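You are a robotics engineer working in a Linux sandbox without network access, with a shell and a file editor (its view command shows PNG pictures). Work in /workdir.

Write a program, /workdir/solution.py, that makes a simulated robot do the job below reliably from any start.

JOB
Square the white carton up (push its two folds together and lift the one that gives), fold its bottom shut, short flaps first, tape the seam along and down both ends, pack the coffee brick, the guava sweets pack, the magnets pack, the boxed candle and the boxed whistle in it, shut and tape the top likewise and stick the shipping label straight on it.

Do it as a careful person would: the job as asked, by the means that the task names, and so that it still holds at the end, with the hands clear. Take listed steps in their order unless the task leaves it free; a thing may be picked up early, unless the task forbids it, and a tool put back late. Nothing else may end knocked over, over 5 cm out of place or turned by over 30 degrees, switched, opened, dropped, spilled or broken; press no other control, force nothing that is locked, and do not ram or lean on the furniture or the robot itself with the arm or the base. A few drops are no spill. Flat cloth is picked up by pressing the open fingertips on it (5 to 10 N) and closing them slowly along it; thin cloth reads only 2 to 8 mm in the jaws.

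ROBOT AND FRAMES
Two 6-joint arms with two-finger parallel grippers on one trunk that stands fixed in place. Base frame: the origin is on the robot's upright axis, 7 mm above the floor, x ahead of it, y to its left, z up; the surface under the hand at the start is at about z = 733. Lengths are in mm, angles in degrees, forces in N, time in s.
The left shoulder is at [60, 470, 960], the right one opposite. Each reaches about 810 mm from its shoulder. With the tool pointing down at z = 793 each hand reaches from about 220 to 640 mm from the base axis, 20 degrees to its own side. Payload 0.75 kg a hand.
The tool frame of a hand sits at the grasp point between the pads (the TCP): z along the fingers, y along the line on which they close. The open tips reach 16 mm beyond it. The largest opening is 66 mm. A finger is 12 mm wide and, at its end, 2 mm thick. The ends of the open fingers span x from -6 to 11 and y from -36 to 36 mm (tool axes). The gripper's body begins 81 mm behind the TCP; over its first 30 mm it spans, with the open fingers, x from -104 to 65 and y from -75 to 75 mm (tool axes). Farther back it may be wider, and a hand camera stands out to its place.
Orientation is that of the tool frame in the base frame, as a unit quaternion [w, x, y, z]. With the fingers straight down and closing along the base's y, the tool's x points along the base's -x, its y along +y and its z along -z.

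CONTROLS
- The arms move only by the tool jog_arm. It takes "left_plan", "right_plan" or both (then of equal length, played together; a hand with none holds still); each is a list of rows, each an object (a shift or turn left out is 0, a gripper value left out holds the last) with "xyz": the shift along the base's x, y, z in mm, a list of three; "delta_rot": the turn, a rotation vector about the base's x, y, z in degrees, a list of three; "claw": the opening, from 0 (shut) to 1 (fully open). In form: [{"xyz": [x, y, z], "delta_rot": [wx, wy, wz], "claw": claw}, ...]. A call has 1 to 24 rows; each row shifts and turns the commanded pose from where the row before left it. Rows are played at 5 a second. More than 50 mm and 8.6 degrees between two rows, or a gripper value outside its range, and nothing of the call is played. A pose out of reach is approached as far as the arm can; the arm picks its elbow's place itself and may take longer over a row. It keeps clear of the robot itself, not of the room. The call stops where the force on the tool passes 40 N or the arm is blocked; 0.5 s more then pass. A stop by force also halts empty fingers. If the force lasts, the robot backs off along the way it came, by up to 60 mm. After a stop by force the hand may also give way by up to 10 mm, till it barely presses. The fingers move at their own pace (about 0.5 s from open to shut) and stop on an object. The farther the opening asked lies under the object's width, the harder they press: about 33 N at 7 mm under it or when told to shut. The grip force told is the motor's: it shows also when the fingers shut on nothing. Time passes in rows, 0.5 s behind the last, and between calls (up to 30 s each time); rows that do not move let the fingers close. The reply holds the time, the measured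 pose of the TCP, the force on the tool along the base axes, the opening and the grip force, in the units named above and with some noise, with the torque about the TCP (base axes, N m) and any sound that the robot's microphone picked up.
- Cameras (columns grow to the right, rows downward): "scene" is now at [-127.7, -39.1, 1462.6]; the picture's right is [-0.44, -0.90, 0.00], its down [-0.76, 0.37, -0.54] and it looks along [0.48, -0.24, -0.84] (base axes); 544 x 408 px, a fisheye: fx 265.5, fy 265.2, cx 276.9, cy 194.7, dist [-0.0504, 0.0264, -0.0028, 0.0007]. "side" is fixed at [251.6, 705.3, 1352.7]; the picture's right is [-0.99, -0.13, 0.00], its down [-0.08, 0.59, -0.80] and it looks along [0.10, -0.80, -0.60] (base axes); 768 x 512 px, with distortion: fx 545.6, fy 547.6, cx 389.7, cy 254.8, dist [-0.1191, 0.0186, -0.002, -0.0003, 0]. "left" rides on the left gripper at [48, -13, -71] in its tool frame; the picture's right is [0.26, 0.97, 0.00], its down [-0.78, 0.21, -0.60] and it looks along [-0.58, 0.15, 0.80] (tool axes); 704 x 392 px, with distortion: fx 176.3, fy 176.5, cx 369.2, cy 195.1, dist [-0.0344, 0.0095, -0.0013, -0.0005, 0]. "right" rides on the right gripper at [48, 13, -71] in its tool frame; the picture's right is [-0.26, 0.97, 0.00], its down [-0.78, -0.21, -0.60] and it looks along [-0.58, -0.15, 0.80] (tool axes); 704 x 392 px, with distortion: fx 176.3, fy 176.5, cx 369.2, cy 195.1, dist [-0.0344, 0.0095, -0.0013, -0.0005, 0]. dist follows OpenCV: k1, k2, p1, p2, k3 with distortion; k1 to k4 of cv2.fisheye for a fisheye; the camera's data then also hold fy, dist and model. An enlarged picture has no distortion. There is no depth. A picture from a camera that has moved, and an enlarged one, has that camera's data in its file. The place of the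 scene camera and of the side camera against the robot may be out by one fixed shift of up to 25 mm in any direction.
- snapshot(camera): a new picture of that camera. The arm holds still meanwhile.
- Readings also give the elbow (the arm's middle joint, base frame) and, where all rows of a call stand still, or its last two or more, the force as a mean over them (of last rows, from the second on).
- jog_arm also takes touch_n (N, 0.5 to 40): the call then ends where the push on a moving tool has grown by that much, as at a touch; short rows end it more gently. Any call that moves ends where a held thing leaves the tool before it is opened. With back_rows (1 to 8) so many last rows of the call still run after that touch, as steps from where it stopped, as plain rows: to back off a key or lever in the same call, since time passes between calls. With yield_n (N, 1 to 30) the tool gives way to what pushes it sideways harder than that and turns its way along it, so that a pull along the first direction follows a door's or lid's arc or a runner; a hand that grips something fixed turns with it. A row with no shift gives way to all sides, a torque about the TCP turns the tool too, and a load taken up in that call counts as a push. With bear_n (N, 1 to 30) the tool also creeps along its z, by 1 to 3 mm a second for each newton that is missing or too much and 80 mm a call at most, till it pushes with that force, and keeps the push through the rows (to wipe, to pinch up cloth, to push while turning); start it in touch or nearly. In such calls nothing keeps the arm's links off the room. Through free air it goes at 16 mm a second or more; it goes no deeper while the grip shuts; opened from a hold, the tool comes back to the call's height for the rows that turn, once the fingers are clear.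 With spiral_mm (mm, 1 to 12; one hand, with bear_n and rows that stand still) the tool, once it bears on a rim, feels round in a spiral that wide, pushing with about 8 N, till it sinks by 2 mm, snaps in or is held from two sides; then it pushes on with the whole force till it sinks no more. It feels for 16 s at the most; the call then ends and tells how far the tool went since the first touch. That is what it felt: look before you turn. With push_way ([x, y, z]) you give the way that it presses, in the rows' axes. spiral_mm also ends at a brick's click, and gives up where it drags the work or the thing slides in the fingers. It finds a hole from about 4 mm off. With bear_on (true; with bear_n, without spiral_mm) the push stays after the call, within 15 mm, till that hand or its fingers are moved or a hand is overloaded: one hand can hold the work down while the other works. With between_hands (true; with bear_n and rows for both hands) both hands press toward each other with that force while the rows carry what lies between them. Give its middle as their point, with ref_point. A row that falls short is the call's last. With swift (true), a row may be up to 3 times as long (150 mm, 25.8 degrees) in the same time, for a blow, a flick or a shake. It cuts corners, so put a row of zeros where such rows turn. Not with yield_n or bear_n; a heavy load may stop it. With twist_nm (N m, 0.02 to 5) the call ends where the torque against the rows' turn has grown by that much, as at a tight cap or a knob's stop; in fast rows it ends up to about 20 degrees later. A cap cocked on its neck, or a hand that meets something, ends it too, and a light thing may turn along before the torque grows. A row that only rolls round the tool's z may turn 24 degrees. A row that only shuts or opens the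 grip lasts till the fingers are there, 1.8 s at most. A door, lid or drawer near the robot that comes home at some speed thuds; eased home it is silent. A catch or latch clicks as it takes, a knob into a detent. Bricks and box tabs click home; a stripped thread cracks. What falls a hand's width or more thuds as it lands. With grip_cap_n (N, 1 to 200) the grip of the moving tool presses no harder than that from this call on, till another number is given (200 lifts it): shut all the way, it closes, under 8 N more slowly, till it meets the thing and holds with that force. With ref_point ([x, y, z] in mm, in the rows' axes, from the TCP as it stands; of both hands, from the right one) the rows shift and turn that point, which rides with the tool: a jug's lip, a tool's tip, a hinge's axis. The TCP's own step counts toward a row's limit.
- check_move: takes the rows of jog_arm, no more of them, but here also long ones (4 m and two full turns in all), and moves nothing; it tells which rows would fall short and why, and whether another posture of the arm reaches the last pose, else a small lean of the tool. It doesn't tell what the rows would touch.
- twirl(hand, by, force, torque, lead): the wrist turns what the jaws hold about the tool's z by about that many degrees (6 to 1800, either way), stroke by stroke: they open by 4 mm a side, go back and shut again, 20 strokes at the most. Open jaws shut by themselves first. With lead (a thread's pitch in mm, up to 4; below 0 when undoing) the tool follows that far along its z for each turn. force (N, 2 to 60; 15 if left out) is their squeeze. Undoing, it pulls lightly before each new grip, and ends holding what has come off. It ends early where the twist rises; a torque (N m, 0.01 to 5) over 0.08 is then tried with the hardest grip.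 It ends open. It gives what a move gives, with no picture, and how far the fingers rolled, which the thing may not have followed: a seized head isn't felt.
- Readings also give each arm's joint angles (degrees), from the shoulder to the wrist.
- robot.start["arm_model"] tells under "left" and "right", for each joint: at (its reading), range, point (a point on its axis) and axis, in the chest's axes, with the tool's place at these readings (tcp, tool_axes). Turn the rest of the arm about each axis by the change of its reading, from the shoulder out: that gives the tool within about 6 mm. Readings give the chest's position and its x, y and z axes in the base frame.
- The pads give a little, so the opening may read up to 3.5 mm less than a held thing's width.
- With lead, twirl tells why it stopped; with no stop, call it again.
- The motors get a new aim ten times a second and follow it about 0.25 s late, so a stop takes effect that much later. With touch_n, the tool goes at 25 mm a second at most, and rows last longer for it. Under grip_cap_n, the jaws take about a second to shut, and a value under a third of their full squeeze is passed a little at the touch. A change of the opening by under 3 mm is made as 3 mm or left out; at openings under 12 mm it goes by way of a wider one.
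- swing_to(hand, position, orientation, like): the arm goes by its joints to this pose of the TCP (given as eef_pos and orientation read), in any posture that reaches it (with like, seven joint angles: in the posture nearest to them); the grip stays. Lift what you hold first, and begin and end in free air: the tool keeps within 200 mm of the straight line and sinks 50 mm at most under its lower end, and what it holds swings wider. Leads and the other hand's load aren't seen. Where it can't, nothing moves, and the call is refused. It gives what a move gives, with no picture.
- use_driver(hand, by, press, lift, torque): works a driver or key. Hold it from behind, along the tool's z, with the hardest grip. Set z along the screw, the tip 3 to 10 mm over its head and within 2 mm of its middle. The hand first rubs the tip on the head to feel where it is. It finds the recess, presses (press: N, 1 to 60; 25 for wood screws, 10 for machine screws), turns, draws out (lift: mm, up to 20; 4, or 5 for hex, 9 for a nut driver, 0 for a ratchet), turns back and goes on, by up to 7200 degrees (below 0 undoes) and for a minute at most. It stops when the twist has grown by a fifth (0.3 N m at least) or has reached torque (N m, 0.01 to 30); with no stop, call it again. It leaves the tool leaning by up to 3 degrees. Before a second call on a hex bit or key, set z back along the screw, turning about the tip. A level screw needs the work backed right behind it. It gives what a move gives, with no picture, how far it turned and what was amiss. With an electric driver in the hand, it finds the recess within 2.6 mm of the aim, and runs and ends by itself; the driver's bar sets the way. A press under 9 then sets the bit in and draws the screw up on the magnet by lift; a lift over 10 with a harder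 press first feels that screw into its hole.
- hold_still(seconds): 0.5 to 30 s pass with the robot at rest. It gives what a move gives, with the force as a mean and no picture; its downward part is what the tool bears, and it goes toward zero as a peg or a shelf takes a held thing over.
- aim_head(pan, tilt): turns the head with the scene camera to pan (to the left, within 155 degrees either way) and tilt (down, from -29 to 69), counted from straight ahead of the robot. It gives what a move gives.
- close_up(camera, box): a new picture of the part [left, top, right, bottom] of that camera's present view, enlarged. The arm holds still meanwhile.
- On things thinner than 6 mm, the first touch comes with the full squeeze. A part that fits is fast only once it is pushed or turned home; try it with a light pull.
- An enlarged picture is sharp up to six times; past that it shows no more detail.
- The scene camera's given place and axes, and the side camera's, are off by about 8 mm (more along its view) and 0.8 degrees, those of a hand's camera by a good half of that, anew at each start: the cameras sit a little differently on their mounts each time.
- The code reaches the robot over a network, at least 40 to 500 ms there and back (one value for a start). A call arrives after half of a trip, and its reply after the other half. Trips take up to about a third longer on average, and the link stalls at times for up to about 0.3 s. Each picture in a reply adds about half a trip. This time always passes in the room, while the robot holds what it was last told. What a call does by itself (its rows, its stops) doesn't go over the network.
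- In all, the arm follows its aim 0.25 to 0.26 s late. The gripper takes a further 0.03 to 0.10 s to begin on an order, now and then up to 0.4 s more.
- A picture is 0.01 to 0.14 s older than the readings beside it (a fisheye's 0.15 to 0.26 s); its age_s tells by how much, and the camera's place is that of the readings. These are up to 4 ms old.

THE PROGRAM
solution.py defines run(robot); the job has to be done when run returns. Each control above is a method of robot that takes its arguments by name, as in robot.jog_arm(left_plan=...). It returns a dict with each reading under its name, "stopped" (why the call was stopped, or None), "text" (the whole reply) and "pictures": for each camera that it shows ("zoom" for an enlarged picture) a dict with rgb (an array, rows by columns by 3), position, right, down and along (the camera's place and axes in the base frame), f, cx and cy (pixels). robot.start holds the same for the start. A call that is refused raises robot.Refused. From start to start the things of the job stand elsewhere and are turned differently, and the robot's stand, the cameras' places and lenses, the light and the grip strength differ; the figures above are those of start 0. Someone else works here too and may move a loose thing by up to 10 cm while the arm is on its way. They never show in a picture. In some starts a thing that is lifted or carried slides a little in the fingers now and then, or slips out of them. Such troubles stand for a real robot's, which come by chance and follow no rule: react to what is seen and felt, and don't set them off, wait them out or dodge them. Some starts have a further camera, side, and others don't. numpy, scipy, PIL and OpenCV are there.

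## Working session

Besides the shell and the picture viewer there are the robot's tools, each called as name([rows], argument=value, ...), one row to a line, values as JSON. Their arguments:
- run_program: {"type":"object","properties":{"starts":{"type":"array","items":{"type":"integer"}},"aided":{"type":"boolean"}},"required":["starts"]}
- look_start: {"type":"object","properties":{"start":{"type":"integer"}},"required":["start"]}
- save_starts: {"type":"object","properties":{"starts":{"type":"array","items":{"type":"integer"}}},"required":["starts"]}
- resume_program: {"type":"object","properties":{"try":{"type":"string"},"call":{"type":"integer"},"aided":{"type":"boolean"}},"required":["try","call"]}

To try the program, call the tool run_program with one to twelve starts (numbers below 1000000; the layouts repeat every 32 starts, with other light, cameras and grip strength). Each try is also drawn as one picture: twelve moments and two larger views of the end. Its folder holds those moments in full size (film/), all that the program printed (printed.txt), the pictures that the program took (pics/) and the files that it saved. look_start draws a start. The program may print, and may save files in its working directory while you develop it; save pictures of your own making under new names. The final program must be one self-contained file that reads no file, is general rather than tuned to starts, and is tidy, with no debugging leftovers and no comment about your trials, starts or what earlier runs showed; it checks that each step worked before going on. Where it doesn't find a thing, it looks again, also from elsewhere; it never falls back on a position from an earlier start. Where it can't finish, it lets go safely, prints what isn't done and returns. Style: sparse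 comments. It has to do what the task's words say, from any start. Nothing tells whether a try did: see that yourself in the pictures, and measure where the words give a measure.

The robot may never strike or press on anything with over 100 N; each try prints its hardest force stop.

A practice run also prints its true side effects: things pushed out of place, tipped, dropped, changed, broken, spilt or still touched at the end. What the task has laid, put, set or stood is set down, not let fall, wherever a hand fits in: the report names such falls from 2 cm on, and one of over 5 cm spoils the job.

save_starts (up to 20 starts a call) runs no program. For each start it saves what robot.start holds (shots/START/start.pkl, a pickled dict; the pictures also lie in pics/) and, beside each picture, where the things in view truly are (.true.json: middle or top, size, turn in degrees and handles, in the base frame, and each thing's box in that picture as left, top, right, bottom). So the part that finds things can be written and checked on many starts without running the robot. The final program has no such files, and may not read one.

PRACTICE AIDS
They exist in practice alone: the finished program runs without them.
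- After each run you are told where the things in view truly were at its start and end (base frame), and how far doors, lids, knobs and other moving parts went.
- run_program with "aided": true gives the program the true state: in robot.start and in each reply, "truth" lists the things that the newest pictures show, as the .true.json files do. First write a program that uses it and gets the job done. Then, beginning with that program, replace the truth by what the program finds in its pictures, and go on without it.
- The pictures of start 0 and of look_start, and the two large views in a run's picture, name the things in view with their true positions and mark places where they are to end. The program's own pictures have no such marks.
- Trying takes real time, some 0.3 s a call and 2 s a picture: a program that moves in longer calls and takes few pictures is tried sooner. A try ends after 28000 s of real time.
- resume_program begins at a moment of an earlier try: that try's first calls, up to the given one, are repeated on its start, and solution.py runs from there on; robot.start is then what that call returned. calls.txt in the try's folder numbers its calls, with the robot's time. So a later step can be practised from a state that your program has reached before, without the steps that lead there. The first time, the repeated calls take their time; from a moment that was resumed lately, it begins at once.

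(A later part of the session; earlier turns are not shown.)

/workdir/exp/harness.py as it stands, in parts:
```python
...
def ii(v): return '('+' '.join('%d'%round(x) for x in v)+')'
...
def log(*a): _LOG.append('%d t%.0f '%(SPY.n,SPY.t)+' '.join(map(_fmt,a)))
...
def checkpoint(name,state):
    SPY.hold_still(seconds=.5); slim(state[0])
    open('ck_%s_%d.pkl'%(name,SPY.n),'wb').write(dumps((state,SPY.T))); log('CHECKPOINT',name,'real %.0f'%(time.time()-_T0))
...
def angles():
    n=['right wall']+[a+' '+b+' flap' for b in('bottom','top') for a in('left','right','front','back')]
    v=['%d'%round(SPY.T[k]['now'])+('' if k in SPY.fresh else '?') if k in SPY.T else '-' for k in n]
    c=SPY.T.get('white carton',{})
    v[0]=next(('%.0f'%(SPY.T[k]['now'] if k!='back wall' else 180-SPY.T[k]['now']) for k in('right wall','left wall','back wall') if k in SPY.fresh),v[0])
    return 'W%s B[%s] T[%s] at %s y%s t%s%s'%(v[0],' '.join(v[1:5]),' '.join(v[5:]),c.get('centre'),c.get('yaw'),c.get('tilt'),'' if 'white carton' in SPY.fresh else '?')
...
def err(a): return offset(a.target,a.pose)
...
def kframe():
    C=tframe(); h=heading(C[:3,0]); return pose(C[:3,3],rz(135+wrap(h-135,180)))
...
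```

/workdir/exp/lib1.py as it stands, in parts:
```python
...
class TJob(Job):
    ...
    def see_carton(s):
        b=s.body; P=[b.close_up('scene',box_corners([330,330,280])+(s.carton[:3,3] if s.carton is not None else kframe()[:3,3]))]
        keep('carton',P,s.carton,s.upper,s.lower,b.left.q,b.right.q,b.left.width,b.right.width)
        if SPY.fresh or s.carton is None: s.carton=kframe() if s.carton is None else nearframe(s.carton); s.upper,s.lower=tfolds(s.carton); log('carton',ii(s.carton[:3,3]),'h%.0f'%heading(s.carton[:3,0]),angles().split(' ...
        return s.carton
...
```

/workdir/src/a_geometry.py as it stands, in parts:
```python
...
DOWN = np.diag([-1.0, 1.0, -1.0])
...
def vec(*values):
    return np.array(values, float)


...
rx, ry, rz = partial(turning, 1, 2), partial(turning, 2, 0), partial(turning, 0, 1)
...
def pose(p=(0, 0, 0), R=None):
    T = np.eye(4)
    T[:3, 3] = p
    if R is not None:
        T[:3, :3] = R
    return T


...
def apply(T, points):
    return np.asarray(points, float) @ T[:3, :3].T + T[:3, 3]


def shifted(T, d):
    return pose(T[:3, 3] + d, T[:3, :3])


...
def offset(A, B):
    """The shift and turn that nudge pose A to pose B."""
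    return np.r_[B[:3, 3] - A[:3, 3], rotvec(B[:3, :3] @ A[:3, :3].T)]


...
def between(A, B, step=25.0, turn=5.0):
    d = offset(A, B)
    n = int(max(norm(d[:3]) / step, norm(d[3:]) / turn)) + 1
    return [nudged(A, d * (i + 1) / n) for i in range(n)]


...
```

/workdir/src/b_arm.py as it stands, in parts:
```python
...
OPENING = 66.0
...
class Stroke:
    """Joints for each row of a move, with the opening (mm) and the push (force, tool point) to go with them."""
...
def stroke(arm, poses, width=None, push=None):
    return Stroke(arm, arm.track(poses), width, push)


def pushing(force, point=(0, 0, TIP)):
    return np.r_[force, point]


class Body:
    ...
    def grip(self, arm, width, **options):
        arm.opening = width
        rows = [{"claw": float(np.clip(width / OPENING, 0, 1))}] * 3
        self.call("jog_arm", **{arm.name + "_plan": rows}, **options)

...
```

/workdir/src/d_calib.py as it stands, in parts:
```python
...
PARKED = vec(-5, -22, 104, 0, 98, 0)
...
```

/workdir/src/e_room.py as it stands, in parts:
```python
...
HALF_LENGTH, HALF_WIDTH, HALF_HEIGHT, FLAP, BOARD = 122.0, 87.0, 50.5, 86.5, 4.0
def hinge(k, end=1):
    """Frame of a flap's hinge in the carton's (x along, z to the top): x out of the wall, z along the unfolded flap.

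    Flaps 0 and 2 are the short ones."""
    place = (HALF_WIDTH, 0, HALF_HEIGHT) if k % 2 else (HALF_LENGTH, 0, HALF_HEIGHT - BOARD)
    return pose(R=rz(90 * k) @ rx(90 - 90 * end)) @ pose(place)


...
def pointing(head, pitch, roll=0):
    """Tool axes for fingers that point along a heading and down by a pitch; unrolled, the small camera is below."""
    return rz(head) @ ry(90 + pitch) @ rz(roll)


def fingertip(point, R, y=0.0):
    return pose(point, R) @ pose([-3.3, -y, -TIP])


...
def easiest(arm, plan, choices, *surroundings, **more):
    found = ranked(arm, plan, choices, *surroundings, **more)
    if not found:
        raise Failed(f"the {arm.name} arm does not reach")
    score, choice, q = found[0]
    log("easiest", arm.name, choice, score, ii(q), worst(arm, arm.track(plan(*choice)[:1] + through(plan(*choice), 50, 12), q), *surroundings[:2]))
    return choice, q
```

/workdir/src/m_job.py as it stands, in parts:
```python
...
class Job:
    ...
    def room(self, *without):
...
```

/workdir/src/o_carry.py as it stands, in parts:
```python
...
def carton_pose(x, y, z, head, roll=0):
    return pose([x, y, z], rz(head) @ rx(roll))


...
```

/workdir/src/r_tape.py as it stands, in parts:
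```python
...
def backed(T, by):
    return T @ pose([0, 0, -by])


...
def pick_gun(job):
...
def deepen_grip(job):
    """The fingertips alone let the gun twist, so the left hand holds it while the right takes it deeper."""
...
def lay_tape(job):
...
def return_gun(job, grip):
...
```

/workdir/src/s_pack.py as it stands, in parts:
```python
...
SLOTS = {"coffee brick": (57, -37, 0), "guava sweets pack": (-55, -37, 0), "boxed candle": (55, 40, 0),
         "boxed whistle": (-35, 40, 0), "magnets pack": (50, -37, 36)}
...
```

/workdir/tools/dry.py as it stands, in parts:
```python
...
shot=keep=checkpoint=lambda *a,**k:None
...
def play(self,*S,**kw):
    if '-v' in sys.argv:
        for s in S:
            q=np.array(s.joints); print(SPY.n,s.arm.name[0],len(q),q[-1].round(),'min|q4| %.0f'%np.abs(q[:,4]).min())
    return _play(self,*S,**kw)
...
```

```bash
cd /workdir && cat exp/harness.py exp/lib1.py; cat tools/d.sh tools/build.py tools/last.sh
```

```text
# ================= development harness
import pickle, io, base64, zlib, time, traceback, json
np.set_printoptions(precision=1,suppress=True,linewidth=220)
_LOG=[]; _PICS=[]; _TRACE=[]
def ii(v): return '('+' '.join('%d'%round(x) for x in v)+')'
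def _fmt(a):
    if isinstance(a,(float,np.floating)): return '%.2f'%a
    return str(a)
def log(*a): _LOG.append('%d t%.0f '%(SPY.n,SPY.t)+' '.join(map(_fmt,a)))
class Spy:
    def __init__(s,robot,n=0):
        s._r=robot; s.start=robot.start; s.Refused=robot.Refused; s.n=n; s.T={}; s.fresh=set(); s.t=robot.start.get('time_s',0); s.note(robot.start)
    def note(s,r):
        if r.get('truth'): s.fresh={t['name'].replace('white carton ','') for t in r['truth']}
        for t in r.get('truth') or []: s.T[t['name'].replace('white carton ','')]=t
    def __getattr__(s,k):
        if k.startswith('__'): raise AttributeError(k)
        def f(**kw):
            r=getattr(s._r,k)(**kw); s.n+=1; s.note(r); s.t=r.get('time_s',s.t); s.last=r
            _TRACE.append((s.n,k,{a:b for a,b in r.items() if a not in('pictures','text')},kw))
            if k not in('snapshot','close_up'):
                x=[l for l in r['text'].split('\n') if not l.startswith(('left_','right_','chest','head','time','left joints','right joints','stops so far'))]
                if x: log('TEXT',x)
            return r
        return f
class _P(pickle.Pickler):
    def persistent_id(s,o):
        if isinstance(o,Spy): return '@spy'
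        if isinstance(o,type) and globals().get(o.__name__) is o and o.__module__==__name__: return o.__name__
class _U(pickle.Unpickler):
    def persistent_load(s,n): return SPY if n=='@spy' else globals()[n]
def dumps(o):
    f=io.BytesIO(); _P(f).dump(o); return zlib.compress(f.getvalue(),3)
def loads(b): return _U(io.BytesIO(zlib.decompress(b))).load()
def checkpoint(name,state):
    SPY.hold_still(seconds=.5); slim(state[0])
    open('ck_%s_%d.pkl'%(name,SPY.n),'wb').write(dumps((state,SPY.T))); log('CHECKPOINT',name,'real %.0f'%(time.time()-_T0))
def keep(name,*o): open('kp_%04d_%s.pkl'%(SPY.n,name),'wb').write(dumps((o,{k:SPY.T[k] for k in SPY.fresh})))
def shot(b,name,cam='side',at=None,size=300):
    if cam=='side':
        if at is None: rgb=SPY.snapshot(camera='side')['pictures']['side']['rgb']
        else:
            v=b.views['side']; uv=np.clip(v.project(box_corners([size*.6]*3)+at),0,[768,512])
            rgb=SPY.close_up(camera='side',box=[int(x) for x in np.r_[uv.min(0),uv.max(0)]])['pictures']['zoom']['rgb']
    else: rgb=(b.snapshot(cam) if at is None else b.close_up(cam,box_corners([size*.6]*3)+at)).rgb
    cv2.imwrite('v_%04d_%s.jpg'%(SPY.n,name),np.array(rgb,np.uint8)[...,::-1])
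def angles():
    n=['right wall']+[a+' '+b+' flap' for b in('bottom','top') for a in('left','right','front','back')]
    v=['%d'%round(SPY.T[k]['now'])+('' if k in SPY.fresh else '?') if k in SPY.T else '-' for k in n]
    c=SPY.T.get('white carton',{})
    v[0]=next(('%.0f'%(SPY.T[k]['now'] if k!='back wall' else 180-SPY.T[k]['now']) for k in('right wall','left wall','back wall') if k in SPY.fresh),v[0])
    return 'W%s B[%s] T[%s] at %s y%s t%s%s'%(v[0],' '.join(v[1:5]),' '.join(v[5:]),c.get('centre'),c.get('yaw'),c.get('tilt'),'' if 'white carton' in SPY.fresh else '?')
def run(robot):
    global SPY,_T0
    _T0=time.time(); SPY=Spy(robot,RESUME[1] if RESUME else 0); state=None
    if RESUME:
        state,T=loads(base64.b64decode(RESUME[0])); SPY.T={**T,**SPY.T}
    try: main(SPY,state)
    except Exception:
        log('|'.join(l.strip()[:110] for l in traceback.format_exc().split('\n')[3:] if l.strip()[:1] not in '~^').replace('File "solution.py",','\n')); print(traceback.format_exc().strip().split('\n')[-1])
    log('END real %.0f'%(time.time()-_T0))
    open('log.txt','w').write('\n'.join(_LOG)+'\n'); pickle.dump(_TRACE,open('trace.pkl','wb'))
def goto(b,*pairs,width=None):
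    S=[]
    for a,T in pairs:
        P=a.postures(T)
        if not P: raise Failed(f'{a.name} no posture {T}')
        q=min(P,key=lambda q:np.abs(q-a.aim).sum()+1000*(q[4]*a.aim[4]<0)); S.append(Stroke(a,joint_line(a.aim,q),width))
    return b.play(*S)
def err(a): return offset(a.target,a.pose)
def slim(b):
    for v in b.views.values(): v.rgb=np.zeros_like(v.rgb); v.data=dict(v.data,rgb=v.rgb)
def begin(robot):
    b=Body(robot); table,scenes=calibrate(b); keep('scenes',scenes,table); b.snapshot('scene'); slim(b); checkpoint('cal',(b,table)); return b,table
def gun(R,tag=''):
    g=SPY.T['red tape gun']; h=g.get('handles',[g['centre']])[0]
    log(tag,'gun' if 'red tape gun' in SPY.fresh else 'gun?',apply(inv(R.pose),g['centre']),apply(inv(R.pose),h),'w',R.width,'err',err(R),'F',R.force,*[(k,SPY.T[k]) for k in SPY.fresh if 'tape' in k and 'gun' not in k])
def tipat(F,side,p,t,cam_up=False,roll=0,x=3):
    return F@pose(p,rx(-side*t)@rz(-side*90+180*cam_up)@DOWN@rz(roll))@pose([-x,0,-TIP])
def both(b,A,B,step=15,pushes=(None,None),**kw):
    L,R=b.arms; n=max(len(between(L.target,A,step)),len(between(R.target,B,step)))
    return b.play(*[stroke(a,[nudged(a.target,offset(a.target,T)*(i+1)/n) for i in range(n)],push=p) for a,T,p in((L,A,pushes[0]),(R,B,pushes[1]))],**kw)
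def branch(a,poses):
    P=[q for q in a.postures(poses[0]) if a.track(through(poses) or poses,q) is not None]
    if not P: raise Failed(f'{a.name} no branch {[len(a.postures(T)) for T in poses]}')
    return min(P,key=lambda q:np.abs(q-a.aim).sum())
def enter(b,*pairs,width=None):
    return b.play(*[Stroke(a,joint_line(a.aim,branch(a,P)),width) for a,P in pairs])
def tframe():
    """carton frame from truth: x=left, y=back, z=top"""
    T={k:SPY.T[k] for k in (SPY.fresh if sum('wall' in k or 'flap' in k for k in SPY.fresh)>3 else SPY.T)}; A,B=[],[]
    w=next((T[k]['now'] if k!='back wall' else 180-T[k]['now'] for k in('right wall','left wall','back wall') if k in T),SPY.T['right wall']['now'])
    mid={'left':vec(122,0,0),'right':vec(-122,0,0),'back':vec(-85*cos(w),1.7+85*sin(w),0),'front':vec(85*cos(w),-1.7-85*sin(w),0)}
    for n,m in mid.items():
        k=n+' wall' if n!='front' else 'white carton'; h=46.6 if n in('left','right') else 50.6
        if k in T: A.append(m); B.append(T[k]['centre'])
        for e,s in(('top',1),('bottom',-1)):
            if f'{n} {e} flap' in T: A.append(m+s*h*Z); B.append(T[f'{n} {e} flap']['pivot'])
    A,B=np.array(A),np.array(B); Rm=Rotation.align_vectors(B-B.mean(0),A-A.mean(0))[0].as_matrix()
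    return pose(B.mean(0)-Rm@A.mean(0),Rm)
def report(b,t):
    C=tframe(); log(t,angles().split(' at')[0],ii(C[:3,3]),'h%.0f z%s'%(heading(C[:3,0]),ii(np.degrees(np.arcsin(C[2,:3])))),'e',ii(err(b.left)[:3]),ii(err(b.right)[:3]),'F',ii(b.left.force),ii(b.right.force))
def kframe():
    C=tframe(); h=heading(C[:3,0]); return pose(C[:3,3],rz(135+wrap(h-135,180)))
def troom(table,skip=()):
    B=[(pose([600,0,table-50]),vec(1200,2000,100)),PLATFORM]
    for n,t in SPY.T.items():
        if n in skip: continue
        if n in('coffee brick','guava sweets pack','magnets pack','boxed candle','boxed whistle','label feeder','red tape gun'): B.append((pose(t['centre'],rz(t['yaw'])),vec(*t['size'])))
    if 'carton' not in skip:
        g=lambda e,o:[SPY.T.get(f'{n} {e} flap',{}).get('now',0) for n in o]
        B+=carton_boxes(tframe(),g('top',('left','back','right','front')),g('bottom',('left','front','right','back')))
    return B
def fly(b,B,*goals):
    G=[]
    for a,P,w in goals:
        q=entry(a,P) if isinstance(P,list) else P
        if q is None: raise Failed(f'{a.name} no entry {[len(a.postures(T)) for T in P]}')
        G.append((a,q,w))
    for a,q,w in G:
        g=gaps(*arm_spheres(a,q,max(w or 0,a.width)),B); i=np.unravel_index(g.argmin(),g.shape)
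        if g.min()<5: log('TIGHT',a.name,g.min(),'box',B[i[0]][1],'sphere',i[1],q)
    r=travel(b,B,*G)
    for a,q,w in G:
        if np.abs(a.q-q).max()>6: raise Failed(f'POSTURE OFF {a.name} {a.q} {q}')
    return r
def worst(arm,joints,B,w):
    g=np.stack([gaps(*arm_spheres(arm,joints,w),[x]) for x in B],1); i=np.unravel_index(g.argmin(),g.shape)
    return 'gap %.0f at %d/%d box%s sph%d'%(g.min(),i[0],len(joints),ii(B[i[1]][1]),i[2]) if g.min()<10 else ''
def choose(arm,options,boxes,width,cap=15):
    """options: list of (key,poses)"""
    best=None
    for i,(key,P) in enumerate(options):
        q=entry(arm,P)
        if q is None: continue
        Q=arm.track([P[0]]+through(P),q); g=min(gaps(*arm_spheres(arm,q,width),boxes).min() for q in Q[::2]+Q[-1:])
        s=min(g,cap)-.02*i-.3*max(0,25-np.abs(np.array(Q)[:,4]).min())
        if best is None or s>best[0]: best=(s,key,g)
    if best is None: raise Failed(f'{arm.name} no option')
    log('choose',arm.name,best[1],best[2]); return best[1]
def square(b,table):
    L,R=b.arms
    c=SPY.T['white carton']; F=pose([*c['centre'][:2],table],rz(c['yaw']+90)); mid=apply(F,[0,0,80])
    lp=lambda y,z,t=26: tipat(F,1,[0,y,z],t,x=-1.5)
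    def rp(y,z): return F@fingertip([0,y,z],rx(22)@DOWN,-33)
    tips=lambda: (apply(inv(F)@L.pose,[-1.5,0,16]),apply(inv(F)@R.pose,[3.3,-33,16]))
    def rep(t): l,r=tips(); log(t,angles().split(' T')[0],ii(l),ii(r),'d %.0f'%norm(l-r),ii(L.force@F[:3,:3]),ii(R.force@F[:3,:3]))
    def first(a): return rp(-120-174*cos(a),3.5+174*sin(a))
    def arc(a,out=0): return rp(-124-out-174*cos(a)+np.interp(a,[2,70,90],[22,7,0]),max(4,174*sin(a)-18))
    fly(b,troom(table),(L,[lp(132,60),lp(130,0)],0),(R,[rp(-312,60),first(2),first(70),arc(30),arc(60),arc(95)],66))
    both(b,lp(132,16),rp(-303,14),10)
    both(b,lp(132,-1),rp(-303,-4),4,learn=False)
    l,r=tips(); F[2,3]+=r[2]-.7; zl=l[2]-r[2]+.7; table=F[2,3]
    b.line(R,rp(-303,8.5),step=3); b.settle(R,within=1,tries=3); rep('up')
    F=F@pose([0,tips()[1][1]+294,0])
    def force(a,f,k): return F[:3,:3]@vec(0,cos(a*k),-sin(a*k))*f
    def go(path,a0,a1,n,f,k=.415,pin=True):
        A=np.linspace(a0,a1,n); S=[stroke(R,[path(t) for t in A],push=[pushing(force(t,f,k),(3,-33,16)) for t in A])]
        if pin: S.append(stroke(L,[lp(120,zl,np.interp(t,[45,75],[26,35])) for t in A],push=[pushing(force(t,f,k)*[-1,-1,0]-4*Z) for t in A]))
        b.play(*S); rep('a%d f%d'%(a1,f))
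    b.line(L,lp(116,zl),step=4,push=pushing(force(0,-5,0)-3*Z)); rep('pushed')
    go(first,1.6,1.6,2,17); go(first,1.6,14,6,17); go(first,14,35,6,10)
    if SPY.fresh and float(angles()[1:3])<20: raise Failed('flat')
    go(first,35,72,8,6)
    b.play(stroke(R,[shifted(first(t),-o*F[:3,1]) for t,o in zip(np.linspace(70,15,10),np.linspace(0,20,10))]),learn=False); rep('down')
    b.line(R,arc(14,45),arc(12,25),step=8); b.line(R,arc(12),step=5,learn=False); rep('straddle')
    go(arc,12,45,10,3,1); go(arc,45,68,7,4,1); go(arc,68,84,6,10,1)
    if SPY.fresh and float(angles()[1:3])<60: raise Failed('flat')
    b.line(L,lp(140,30,35),lp(185,110,35)); go(arc,84,97,7,10,1,0); go(arc,97,92,4,10,1,0); shot(b,'s','scene',mid,500)
    if SPY.fresh and float(angles()[1:3])<80: raise Failed('flat')
    rep=lambda t:report(b,t)
    C=tframe() if SPY.fresh else F@pose([0,0,89],rz(90)@rx(90))
    def fl(a,off,h1,pitch,roll,dz):
        p=apply(C@hinge(0,-1)@pose(R=ry(-a)),[2+off,0,72])+dz*Z
        return fingertip(p,pointing(heading(C[:3,2])-(h1+(95-a)/95*(80-h1)/2),pitch,roll))
    P=lambda par:[fl(0,40,*par),fl(0,0,*par),fl(30,0,*par),fl(60,0,*par),fl(100,0,*par)]
    B=troom(table,['carton'])+[x for i,x in enumerate(carton_boxes(C)) if i!=2]
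    par=choose(L,[(p,P(p)) for p in itertools.product((50,40,60),(3,10),(-30,-60,-90,30,60,90),(0,20,35))],B,0)
    fly(b,troom(table,['carton'])+carton_boxes(C),(L,P(par),0)); a0=0
    b.line(L,fl(0,10,*par))
    for a in (70,85,100):
        b.play(stroke(L,[fl(t,0,*par) for t in np.linspace(a0,a,(a-a0)//4)]),learn=False); a0=a; rep('fold %d'%a)
    shot(b,'f','scene',mid,500)
    b.play(stroke(L,[fl(t,8,*par) for t in np.linspace(a,0,14)]+[fl(0,25,*par),fl(0,40,*par)]),learn=False); rep('back')
    b.line(R,shifted(arc(92),F[:3,:3]@vec(0,-10,15)),shifted(arc(92),F[:3,:3]@vec(0,-40,60)),step=10); b.snapshot('scene'); rep('released')
    return table,C
def flaps(b,table):
    L,R=b.arms; b.snapshot('scene'); K=kframe()@pose([0,0,46.5]); mid=K[:3,3]
    def rep(t): log(t,angles().split(' at')[0],ii(offset(K,kframe()@pose([0,0,46.5]))[[0,1,2,5]]),'e',ii(err(L)[:3]),ii(err(R)[:3]),'F',ii(L.force),ii(R.force),L.width)
    def on(k,a,r,off=0,s=0): return apply(pose([0,0,-46.5])@hinge(k)@pose(R=ry(-a)),[2+off,s,r])
    LR=rx(-8)@rz(-90)@DOWN; B=troom(table,['carton']); cb=lambda *u: carton_boxes(K@pose([0,0,-46.5]),u)
    def rs(a,off=0): return K@fingertip(on(2,a,np.interp(a,[90,110],[68,76]),off,25),ry(-10)@LR,-33)
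    def rl(a,off=0): return K@fingertip(on(0,a,np.interp(a,[40,90],[70,60]),off,-38),ry(-30)@LR,33)
    def lp(a,back=0): return K@pose([0,87,4],rx(a))@fingertip([88,0,60],pointing(180,10))@pose([0,0,-back])
    fly(b,troom(table),(R,[shifted(rs(0,15),40*Z),rs(0),rs(90),rl(30,20),rl(95)],66),(L,[lp(0,70),lp(0),lp(35),lp(70)],50))
    both(b,lp(0),rs(0,15),12); b.grip(L,0); rep('pinched')
    b.play(stroke(R,[rs(t) for t in np.linspace(0,125,20)]),learn=False); rep('right')
    b.line(R,shifted(rs(125),125*Z),rl(30,14)); rep('over')
    b.play(stroke(R,[rl(t) for t in np.linspace(30,102,14)]),learn=False); rep('left')
    b.play(stroke(L,[lp(a) for a in np.linspace(0,36,8)]),learn=False); rep('near'); shot(b,'n','scene',mid,400)
    b.line(R,shifted(rl(95),K[:3,:3]@vec(-20,-5,60)),shifted(rl(95),K[:3,:3]@vec(-70,-10,135))); rep('out')
    b.play(stroke(L,[lp(a) for a in np.linspace(36,70,8)]),learn=False); rep('near')
    def rp(a,back=0): return K@pose([0,-87,4],rx(-a))@fingertip([-88,0,60],pointing(0,10))@pose([0,0,-back])
    fly(b,troom(table),(R,[shifted(rp(0,20),45*Z),rp(0),rp(35),rp(70)],50))
    b.line(R,rp(0),step=12); b.grip(R,0); rep('R pinched')
    b.play(stroke(R,[rp(a) for a in np.linspace(0,70,14)]),learn=False); rep('far')
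    b.play(stroke(L,[lp(a) for a in np.linspace(70,45,5)]),learn=False); b.grip(L,20); b.line(L,lp(45,70),step=12); rep('L off'); shot(b,'o','scene',mid,400)
    def lh(a,off=0): return K@fingertip(on(1,a,53,off,-60),pointing(180,58),-33)
    fly(b,B+cb(90,35,90,70),(L,[lh(30,25),lh(30),lh(60),lh(90)],66))
    b.line(L,lh(30,5),step=10); b.play(stroke(L,[lh(a) for a in np.linspace(30,68,8)]),learn=False); rep('L on')
    b.grip(R,14); b.line(R,rp(70,70),step=12); rep('R off')
    b.play(stroke(L,[lh(a) for a in np.linspace(68,90,5)],push=pushing(-12*Z))); rep('shut'); shot(b,'s','scene',mid,400)
    return K

NAMES={'coffee brick':'coffee brick','guava sweets pack':'guava sweets pack','magnets pack':'magnets pack','boxed candle':'boxed candle','boxed whistle':'boxed whistle'}
def tgun(guess):
    g=SPY.T['red tape gun']; c=np.array(g['centre'])
    if g['tilt']<2: return pose(c,rz(g['yaw']))@pose([0,0,-29])
    h=np.array(g['handles'][0])
    M=Rotation.align_vectors([c-h,guess[:3,1]],[[93,17,0],[0,1,0]])[0].as_matrix()
    return pose(c,M)@pose([0,0,-29])
def tfolds(K):
    C=tframe(); M=inv(K)@C; up,lo=np.zeros(4),np.zeros(4)
    for n,d in(('left',X),('back',Y),('right',-X),('front',-Y)):
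        for e,s in(('top',1),('bottom',-1)):
            k=int(round(heading(M[:3,:3]@d)/90))%4; a=SPY.T.get(f'{n} {e} flap',{}).get('now',0)
            if s*M[2,2]>0: up[k]=a
            else: lo[-k%4]=a
    return up,lo
def nearframe(K):
    C=tframe(); C=min((C@pose(R=M) for M in(rx(0),rx(180),ry(180),rz(180))),key=lambda T:norm(offset(K,T)[3:])); log('carton off',ii(offset(K,C))); return C
class TJob(Job):
    def __init__(s,b,table):
        Job.__init__(s,b,table); s.note()
    def note(s):
        for n in NAMES:
            t=SPY.T.get(n)
            if t: s.things[n]=(pose(t['centre'],rz(t['yaw'])),vec(*t['size']))
        t=SPY.T['shipping label']
        if 'feeder' not in s.things: s.things['feeder']=(pose([*t['centre'][:2],s.table+37.5],rz(t['yaw']+90))@pose([14,0,0]),vec(144,120,75))
    def see_gun(s,guess,arm=None):
        b=s.body; mid=apply(guess,[20,0,29]); P=[b.close_up('scene',box_corners([260]*3)+mid),b.snapshot((arm or b.right).name)]
        keep('gun',P,guess,b.left.q,b.right.q,b.left.width,b.right.width)
        if 'red tape gun' not in SPY.fresh: log('gun not seen'); return guess
        G=tgun(guess); d=inv(guess)@G; log('gun off (gun axes)',ii(d[:3,3]),ii(rotvec(d[:3,:3])),'tilt',SPY.T['red tape gun']['tilt'],'w',b.left.width,b.right.width); return G
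    def see_thing(s,n,arm):
        b=s.body; P=[b.snapshot(arm.name)]; P.append(b.close_up(arm.name,box_corners([130,130,60])+s.things[n][0][:3,3])); keep('thing',P,n,s.things[n]); t=SPY.T[n]; T=pose(t['centre'],rz(t['yaw']))
        s.things[n]=(T,vec(*t['size'])); return s.things[n]
    def see_carton(s):
        b=s.body; P=[b.close_up('scene',box_corners([330,330,280])+(s.carton[:3,3] if s.carton is not None else kframe()[:3,3]))]
        keep('carton',P,s.carton,s.upper,s.lower,b.left.q,b.right.q,b.left.width,b.right.width)
        if SPY.fresh or s.carton is None: s.carton=kframe() if s.carton is None else nearframe(s.carton); s.upper,s.lower=tfolds(s.carton); log('carton',ii(s.carton[:3,3]),'h%.0f'%heading(s.carton[:3,0]),angles().split(' at')[0])
        return s.carton
def trace_gun(job,grip):
    R=job.body.right; K=inv(job.lid); G=R.pose@inv(grip)
    log('aim',ii(apply(K@R.target@inv(grip),ROLLER)),'read',ii(apply(K@G,ROLLER)),'true' if 'red tape gun' in SPY.fresh else '?',ii(apply(K@tgun(G),ROLLER)),'F',ii(K[:3,:3]@R.force),R.width,ii(offset(job.carton,kframe())[[0,1,5]]))
def trace_thing(job,n,place,arm):
    t=SPY.T[n]; log(n,'' if n in SPY.fresh else '?','in K',ii(apply(inv(job.carton),t['centre'])),'want',ii(apply(inv(job.carton),place[:3,3])),'yaw',wrap(t['yaw']-heading(job.carton[:3,0]),180),'tilt',t['tilt'],'e',ii(err(arm)),arm.width,'carton',ii(offset(job.carton,kframe())[[0,1,5]]))
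#!/bin/bash
cd /workdir; python3 tools/build.py "$@" && python3 tools/dry.py $V | awk '{$1=$1};1' | tr '\n' ';' | sed 's/min|q4|/m/g; s/\. / /g; s/[0-9]* t0 //g; s/np.float64//g; s/\(\.[0-9]\)[0-9]*/\1/g'
import sys,glob,base64,re
src='\n\n'.join(open(f).read() for f in sorted(glob.glob('/workdir/src/*.py')))
res='None'
if len(sys.argv)>2:
    f=sorted(glob.glob(f'/workdir/runs/{sys.argv[2]+("" if "start" in sys.argv[2] else "*")}/ck_{sys.argv[3]}_*.pkl'))[0]; n=int(re.findall(r'_(\d+).pkl',f)[0])
    res='(%r,%d)'%(base64.b64encode(open(f,'rb').read()).decode(),n); print('resume',f.split('/')[3],n,len(res))
out=src+open('/workdir/exp/harness.py').read()+open('/workdir/exp/lib1.py').read()+open(f'/workdir/exp/{sys.argv[1]}.py').read()+'\nRESUME='+res+'\n'
compile(out,'solution.py','exec'); open('/workdir/solution.py','w').write(out)
#!/bin/bash
# usage: last.sh [cols] [w] [rundir-prefix]
d=$(ls -d /workdir/runs/${3:-*} | tail -1); echo $d; cut -c1-260 $d/log.txt
rm -f /workdir/view/m.png; ls $d/v_*.jpg >/dev/null 2>&1 && python3 /workdir/tools/mont.py ${1:-4} ${2:-450} $d/v_*.jpg
```

View /workdir/runs/078_start22/film.png

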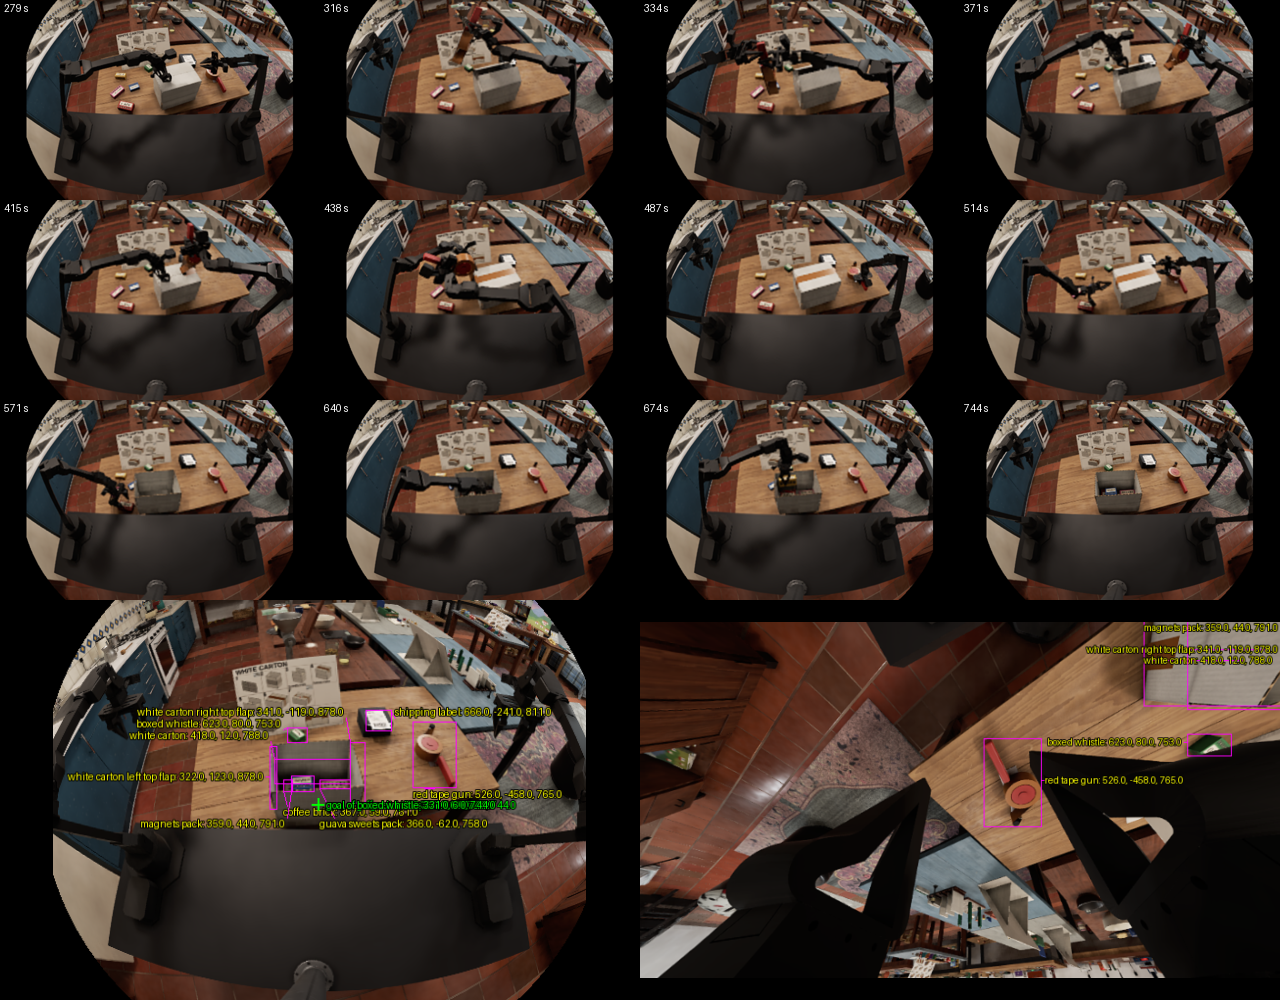

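```bash
cd /workdir; python3 tools/layouts.py 2>&1 | tail -40; ls view; ls shots/0 shots/0/pics
```

```text
cal.pkl
m.png
m2.png
reg.pkl
shots/0:
pics
start.pkl

shots/0/pics:
000_left.json
000_left.png
000_left.true.json
000_right.json
000_right.png
000_right.true.json
000_scene.json
000_scene.png
000_scene.true.json
000_side.json
000_side.png
000_side.true.json
```

```bash
cd /workdir && cat tools/layouts.py tools/load.py tools/dry.py tools/kp.py tools/multi.sh; ls -la view
```

```text
exec(open('/workdir/tools/load.py').read())
def rect(c,yaw,x0,x1,y0,y1): return apply(pose([c[0],c[1],0],rz(yaw)),[[x0,y0,0],[x1,y0,0],[x1,y1,0],[x0,y1,0]])
k=.19
def px(P): return np.int32(np.c_[(560-P[:,1])*k,(860-P[:,0])*k])
ims=[]
for s in range(32):
    T=truth(s); im=np.full((int(760*k),int(1260*k),3),255,np.uint8)
    for x in range(200,900,200): cv2.polylines(im,[px(vec([x,-900],[x,900]))],0,(220,220,220))
    for y in range(-600,600,200): cv2.polylines(im,[px(vec([0,y],[900,y]))],0,(220,220,220) if y else (150,150,150))
    for n,t in T.items():
        if n=='white carton': cv2.polylines(im,[px(rect(t['centre'],t['yaw']+90,-136,136,-294,124))],1,(0,0,0))
        elif n=='shipping label': cv2.fillPoly(im,[px(rect(t['centre'],t['yaw']+90,-32,88,-60,60))],(60,60,60)); cv2.polylines(im,[px(rect(t['centre'],t['yaw']+90,-57,57,-38,38))],1,(255,0,0))
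        elif n=='red tape gun':
            for r in((-152,-20,-28,-6),(-18,90,-46,62),(90,153,-64,-27)): cv2.fillPoly(im,[px(rect(t['centre'],t['yaw'],*r))],(0,0,255))
        elif 'carton' not in n: a,b=t['size'][:2]; cv2.fillPoly(im,[px(rect(t['centre'],t['yaw'],-a/2,a/2,-b/2,b/2))],(0,160,0))
    cv2.putText(im,str(s),(2,12),0,.45,(0,0,0)); im[-1]=0; im[:,-1]=0; ims.append(im)
cv2.imwrite('/workdir/view/m.png',np.vstack([np.hstack(ims[i:i+8]) for i in range(0,32,8)]))
import glob,pickle,sys,json,time
sys.path.insert(0,'/workdir/tools')
from truth import *
from mont import mont
for _f in sorted(glob.glob('/workdir/src/*.py')): exec(compile(open(_f).read(),_f,'exec'))
np.set_printoptions(precision=2,suppress=True,linewidth=200)
exec(open('/workdir/exp/harness.py').read()); SPY=None
np.set_printoptions(precision=2,suppress=True,linewidth=200)
def kept(pat): return [loads(open(f,'rb').read()) for f in sorted(glob.glob('/workdir/runs/'+pat))]
def ortho(p,F,xr,yr,z,res=4,grid=10):
    xs=np.arange(xr[0],xr[1],1/res); ys=np.arange(yr[1],yr[0],-1/res)
    P=np.stack([*np.meshgrid(xs,ys),np.full((len(ys),len(xs)),z)],-1)
    im=p.sample(apply(F,P))[...,::-1].copy(); ov=im.copy()
    for x in range(xr[0],xr[1],grid):
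        cv2.line(ov,(int((x-xr[0])*res),0),(int((x-xr[0])*res),9999),(255,255,0),1)
        if x%(2*grid)==0:
            for i in(im,ov): cv2.putText(i,str(x),(int((x-xr[0])*res),12),0,.4,(255,255,255))
    for y in range(yr[0],yr[1],grid):
        cv2.line(ov,(0,int((yr[1]-y)*res)),(9999,int((yr[1]-y)*res)),(255,255,0),1)
        if y%(2*grid)==0:
            for i in(im,ov): cv2.putText(i,str(y),(0,int((yr[1]-y)*res)),0,.4,(255,255,255))
    return cv2.addWeighted(im,.7,ov,.3,0)
def arms():
    st=start(0); A=Arm('left',st),Arm('right',st)
    for a in A: a.aim=PARKED
    return A
def draw(sph,boxes,at=(380,0,900),k=.75,size=(520,440),views=((0,90),(0,0),(90,0)),text=''):
    out=[]
    for az,el in views:
        R=rz(az)@ry(el); right,up,dep=-R[:,1],R[:,2],R[:,0]
        im=np.full((size[1],size[0],3),255,np.uint8)
        px=lambda P:np.int32(np.c_[(P-at)@right*k+size[0]/2,-(P-at)@up*k+size[1]/2])
        for (c,r),col in zip(sph,((200,120,60),(60,60,200))):
            c=c.reshape(-1,3); r=np.resize(r,len(c)); g=gaps(c,r,boxes)
            for p,rr,gg in zip(px(c),r,g): cv2.circle(im,tuple(map(int,p)),max(1,int(rr*k)),col if gg>-1 else (255,0,255),1 if gg>-1 else 2)
        for T,s in boxes:
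            P=px(apply(T,box_corners(s)))
            for i in range(8):
                for b_ in(1,2,4):
                    if not i&b_: cv2.line(im,tuple(map(int,P[i])),tuple(map(int,P[i|b_])),(0,0,0))
        cv2.putText(im,text,(3,14),0,.5,(0,100,0)); im[-1]=0; im[:,-1]=0; out.append(im)
    return np.hstack(out)
def replay(run,ck):
    global SPY
    class S: T={}; fresh=set(); n=0; t=0
    SPY=S(); st,SPY.T=loads(open(glob.glob(f'/workdir/runs/{ck}')[0],'rb').read()); b=st[0]
    for n,k,r,kw in pickle.load(open(glob.glob(f'/workdir/runs/{run}*/trace.pkl')[0],'rb')):
        Spy.note(SPY,r); SPY.n=n; SPY.t=r.get('time_s',0)
        if 'left_eef_pos' in r:
            for a in b.arms: a.read(r)
            yield n,k,b,kw
# runs solution.py's main from its checkpoint on a robot that follows perfectly
import sys,traceback
G={'__name__':'__main__'}
G=globals()
exec(compile(open('/workdir/solution.py').read(),'solution.py','exec'),G)
class Fake:
    last={"text":""};n=0;t=0;fresh=set();Refused=KeyError
    def __getattr__(s,k): return lambda **kw:{'stopped':None}
SPY=Fake(); state,SPY.T=loads(base64.b64decode(RESUME[0]))
class Any(np.float64):
    __lt__=__gt__=lambda s,o:True
def _call(self,control,**kw):
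    SPY.n+=1
    for a in self.arms:
        a.read_q=a.aim-a.error; a.read_pose=a.forward(a.read_q); a.width=a.opening or Any(10)
    return {'stopped':None,'text':''}
Body.call=_call
Body.snapshot=lambda s,c: s.placed(c,s.views[c].copy())
Body.close_up=lambda s,c,p: s.placed(c,s.views[c].copy())
shot=keep=checkpoint=lambda *a,**k:None
_play=Body.play
def play(self,*S,**kw):
    if '-v' in sys.argv:
        for s in S:
            q=np.array(s.joints); print(SPY.n,s.arm.name[0],len(q),q[-1].round(),'min|q4| %.0f'%np.abs(q[:,4]).min())
    return _play(self,*S,**kw)
Body.play=play
try: main(SPY,state); print('dry ok',SPY.n,'calls',*[l for l in _LOG if 'TIGHT' in l or 'choose' in l or 'easiest' in l or 'plan' in l],sep='\n ')
except Exception:
    print(''.join(l[:200] for l in traceback.format_exc().splitlines(True)[3:] if l.strip()[:1] not in '~^')); print(*[l for l in _LOG[:-1] if 'easiest' in l or 'plan' in l],_LOG[-1:],sep='\n'); open('/workdir/solution.py','w').write('def run(robot): print("dry run failed")\nraise SystemExit\n(')
exec(open('/workdir/tools/load.py').read())
# usage: kp.py pattern index cols w
ims=[]
for f in sorted(glob.glob('/workdir/runs/'+sys.argv[1])):
    o,T=loads(open(f,'rb').read())
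    for i in map(int,sys.argv[2].split(',')):
        if i<len(o[0]):
            im=o[0][i].rgb[...,::-1].copy(); w=int(sys.argv[4]); k=min(w/im.shape[1],.75*w/im.shape[0]); im=cv2.resize(im,None,fx=k,fy=k,interpolation=cv2.INTER_AREA)
            c=np.zeros((int(.75*w)+1,w+1,3),np.uint8); c[:im.shape[0],:im.shape[1]]=im; cv2.putText(c,f.split('/')[-2][9:]+f.split('/')[-1][2:-4]+' %dx%d f%.0f'%(*o[0][i].rgb.shape[1::-1],o[0][i].focal[0]),(3,14),0,.45,(0,255,255)); ims.append(c)
n=int(sys.argv[3]); ims+=[ims[0]*0]*(-len(ims)%n)
cv2.imwrite('/workdir/view/m2.png',np.vstack([np.hstack(ims[i:i+n]) for i in range(0,len(ims),n)]))
#!/bin/bash
# usage: multi.sh n [cols] [w] [grep]
D=$(ls -d /workdir/runs/* | tail -$1)
for d in $D; do echo "== $d"; grep -E "${4:-.}" $d/log.txt | cut -c1-${W:-200}; done
rm -f /workdir/view/m.png; F=$(for d in $D; do ls $d/v_*${P}*.jpg 2>/dev/null; done); [ -n "$F" ] && python3 /workdir/tools/mont.py ${2:-4} ${3:-450} $F
total 151464
drwxr-xr-x  2 agent agent      4096 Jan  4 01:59 .
drwxr-xr-x 10 agent agent      4096 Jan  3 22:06 ..
-rw-r--r--  1 agent agent 152826223 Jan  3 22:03 cal.pkl
-rw-r--r--  1 agent agent    168619 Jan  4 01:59 m.png
-rw-r--r--  1 agent agent   1856322 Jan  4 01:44 m2.png
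-rw-r--r--  1 agent agent    222944 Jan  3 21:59 reg.pkl
```

View /workdir/view/m.png

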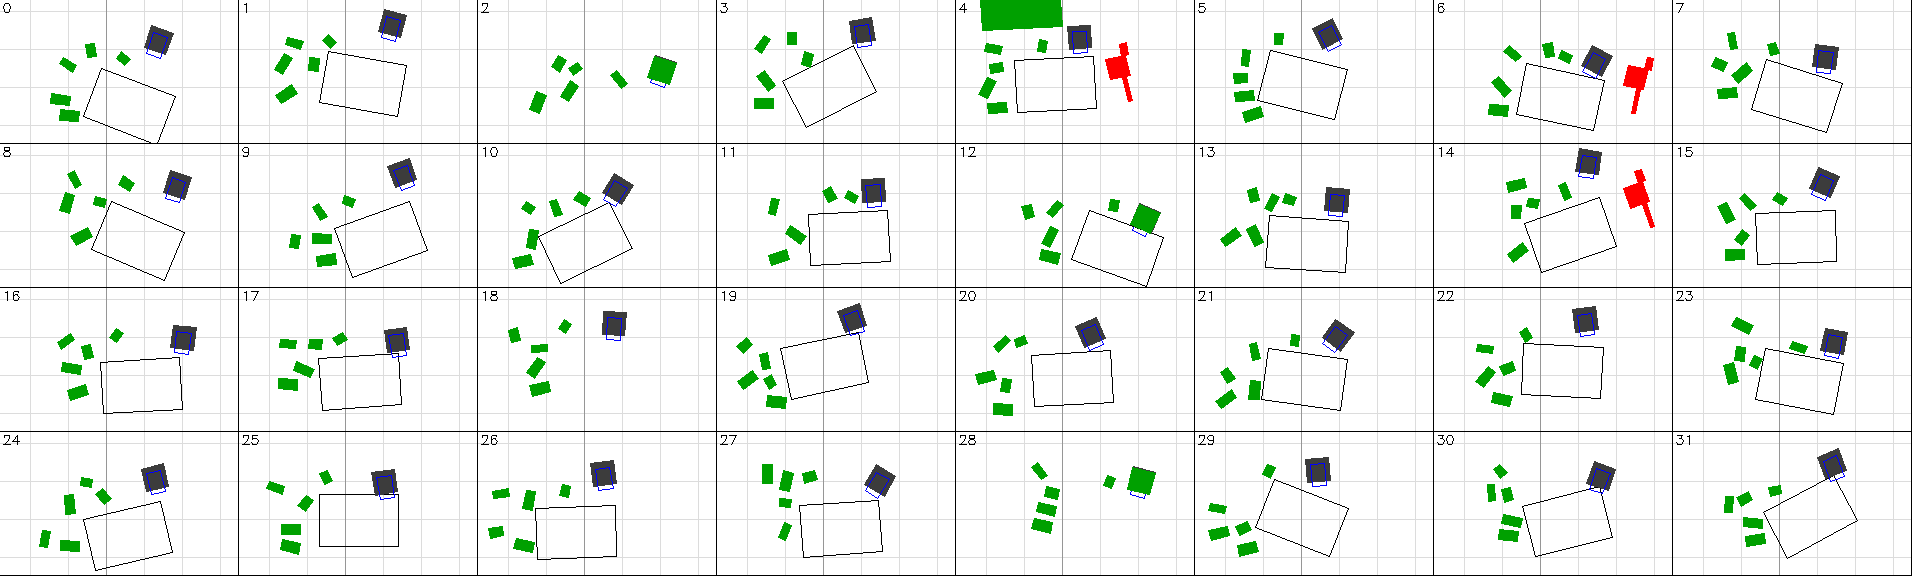

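```bash
cd /workdir && cat > src/p_flaps.py <<'EOF'
# ---------------------------------------------------------------- folding the upper flaps


def on_flap(k, fold, place, end=1):
    """A point in the carton's frame, given as (off the flap's outer face, along its hinge, from its hinge)."""
    return apply(hinge(k, end) @ pose(R=ry(-fold)), vec(*place) + BOARD / 2 * X)


def right_flap_push(fold, off=0):
    return fingertip(on_flap(2, fold, (off, 25, np.interp(fold, [90, 110], [68, 76]))), ry(-10) @ rx(-8) @ rz(-90) @ DOWN, -33)


def left_flap_pull(fold, off=0):
    return fingertip(on_flap(0, fold, (off, -38, np.interp(fold, [40, 90], [70, 60]))), ry(-30) @ rx(-8) @ rz(-90) @ DOWN, 33)


def long_flap_pinch(side, fold, back=0):
    """The left hand takes the near long flap by its left edge, the right hand the far one by its right edge."""
    crease = pose([0, side * HALF_WIDTH, HALF_HEIGHT], rx(side * fold))
    return backed(crease @ fingertip([side * 88, 0, 60], pointing(90 + 90 * side, 10)), back)


def near_flap_push(fold, off=0):
    return fingertip(on_flap(1, fold, (off, -60, 53)), pointing(180, 58), -33)


def fold_flaps(job):
    """Folds the short flaps, then the long ones, and leaves them creased."""
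    body, (left, right) = job.body, job.body.arms
    C = job.see_carton()
    near, far = partial(long_flap_pinch, 1), partial(long_flap_pinch, -1)

    def sweep(arm, way, start, end, push=None):
        folds = np.linspace(start, end, int(abs(end - start) / 5.5) + 2)
        body.play(stroke(arm, [C @ way(a) for a in folds], push=push), learn=False)

    def line(arm, *poses, **options):
        body.line(arm, *[C @ T for T in poses], **options)

    def fly(*goals):
        job.fly(*[(arm, [C @ T for T in poses], width) for arm, poses, width in goals])

    first = np.maximum(job.upper - [15, 0, 15, 0], 0)
    fly((right, [shifted(right_flap_push(first[2], 15), 45 * Z), right_flap_push(90), left_flap_pull(first[0], 14), left_flap_pull(95)], OPENING),
        (left, [near(first[1], 70), near(first[1]), near(35), near(70)], 50))
    line(left, near(first[1]), step=12)
    body.grip(left, 0, grip_cap_n=200)
    line(right, right_flap_push(first[2], 15), step=12)
    sweep(right, right_flap_push, first[2], 125)
    trace_flaps(job, "right")
    line(right, shifted(right_flap_push(125), 140 * Z), shifted(left_flap_pull(first[0], 14), 30 * Z), left_flap_pull(first[0], 14))
    sweep(right, left_flap_pull, first[0], 102)
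    trace_flaps(job, "left")
    sweep(left, near, first[1], 36)
    line(right, shifted(left_flap_pull(95), vec(-20, -5, 60)), shifted(left_flap_pull(95), vec(-70, -10, 135)))
    sweep(left, near, 36, 70)
    trace_flaps(job, "near")
    job.upper[:3] = 80, 70, 90
    fly((right, [shifted(far(first[3], 20), 45 * Z), far(first[3]), far(35), far(70)], 50))
    line(right, far(first[3]), step=12)
    body.grip(right, 0, grip_cap_n=200)
    sweep(right, far, first[3], 70)
    trace_flaps(job, "far")
    sweep(left, near, 70, 45)
    body.grip(left, 20)
    line(left, near(45, 70), step=12)
    job.upper[:] = 70, 35, 90, 70
    fly((left, [near_flap_push(30, 25), near_flap_push(30), near_flap_push(60), near_flap_push(90)], OPENING))
    line(left, near_flap_push(30, 5), step=10)
    sweep(left, near_flap_push, 30, 68)
    body.grip(right, 14)
    line(right, far(70, 70), step=12)
    sweep(left, near_flap_push, 68, 90, pushing(-12 * Z))
    trace_flaps(job, "shut")
    line(left, shifted(near_flap_push(90), 100 * Z), step=15)
    job.upper[:] = 75, 50, 90, 50
EOF
cat >> src/o_carry.py <<'EOF'


def rim_pinch(side, flap, lean, turn, height=0):
    """The fingers on either face of an upright long flap, from above."""
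    return fingertip([side * 80, flap * HALF_WIDTH, HALF_HEIGHT + FLAP - 28 + height], ry(side * lean) @ rz(turn) @ DOWN)


def drag_open_carton(job, place):
    body, C = job.body, job.carton
    course = [C] + between(C, carton_pose(*place[:2], C[2, 3], place[2]), 8, 1.5)
    holds, entries = {}, []
    for arm in body.arms:
        def way(*hold):
            return [C @ rim_pinch(arm.side, *hold, 50)] + [T @ rim_pinch(arm.side, *hold) for T in (C, course[-1])]
        hold, q = easiest(arm, way, [(arm.side,), (15, 30, 45), (0, 180)], job.room("carton"), 50)
        holds[arm] = partial(rim_pinch, arm.side, *hold)
        entries.append((arm, q, 50))
    job.fly(*entries)
    body.play(*[stroke(a, between(a.target, C @ holds[a](), 12)) for a in body.arms])
    body.play(*[Stroke(a, [a.aim] * 4, 0) for a in body.arms], learn=False, grip_cap_n=200)
    trace_flaps(job, "pinched")
    body.play(*[stroke(a, [T @ holds[a]() for T in course]) for a in body.arms], learn=False)
    trace_flaps(job, "dragged")
    body.play(*[Stroke(a, [a.aim] * 3, 50) for a in body.arms], learn=False)
    body.play(*[stroke(a, between(a.target, course[-1] @ holds[a](55), 15)) for a in body.arms])
    job.carton = course[-1]
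EOF
cat >> exp/lib1.py <<'EOF'
def trace_flaps(job,t):
    L,R=job.body.arms; log(t,angles().split(' at')[0],ii(offset(job.carton,kframe())[[0,1,2,5]]),'e',ii(err(L)[:3]),ii(err(R)[:3]),'F',ii(L.force),ii(R.force),L.width,R.width)
EOF
cat > exp/e37.py <<'EOF'
def main(robot,st):
    b,job=st[:2]; L,R=b.arms
    for n in list(SLOTS):
        if n!='boxed whistle': job.things.pop(n)
    drag_open_carton(job,(385,-115,111)); job.see_carton(); checkpoint('dragged',(b,job))
    fold_flaps(job); job.see_carton(); shot(b,'p','side',job.carton[:3,3],400); checkpoint('topfold',(b,job))
    pick_gun(job); deepen_grip(job); checkpoint('deep',(b,job))
    g=lay_tape(job); shot(b,'p','side',job.carton[:3,3],400); return_gun(job,g)
    job.fly((L,PARKED,66),(R,PARKED,66)); job.see_carton(); shot(b,'p','scene',job.carton[:3,3],400); shot(b,'l','scene',vec(790,40,850),500); checkpoint('top',(b,job))
EOF
tools/d.sh e37 078 packed
```

```text
resume 078_start22 321 28244
dry ok;96;calls;easiest left (1, 15, 180) 13.9 (63 8 101 7 58 -26);easiest right (-1, 30, 0) 13.9 (38 26 78 28 62 -66);easiest right (-12,) 11.6 (8 12 91 159 -79 6);easiest left (130, 35, -40) 14.2 (36 48 66 59 71 -66);easiest right (0, -12) 12.5 (10 13 95 159 -73 7);
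```

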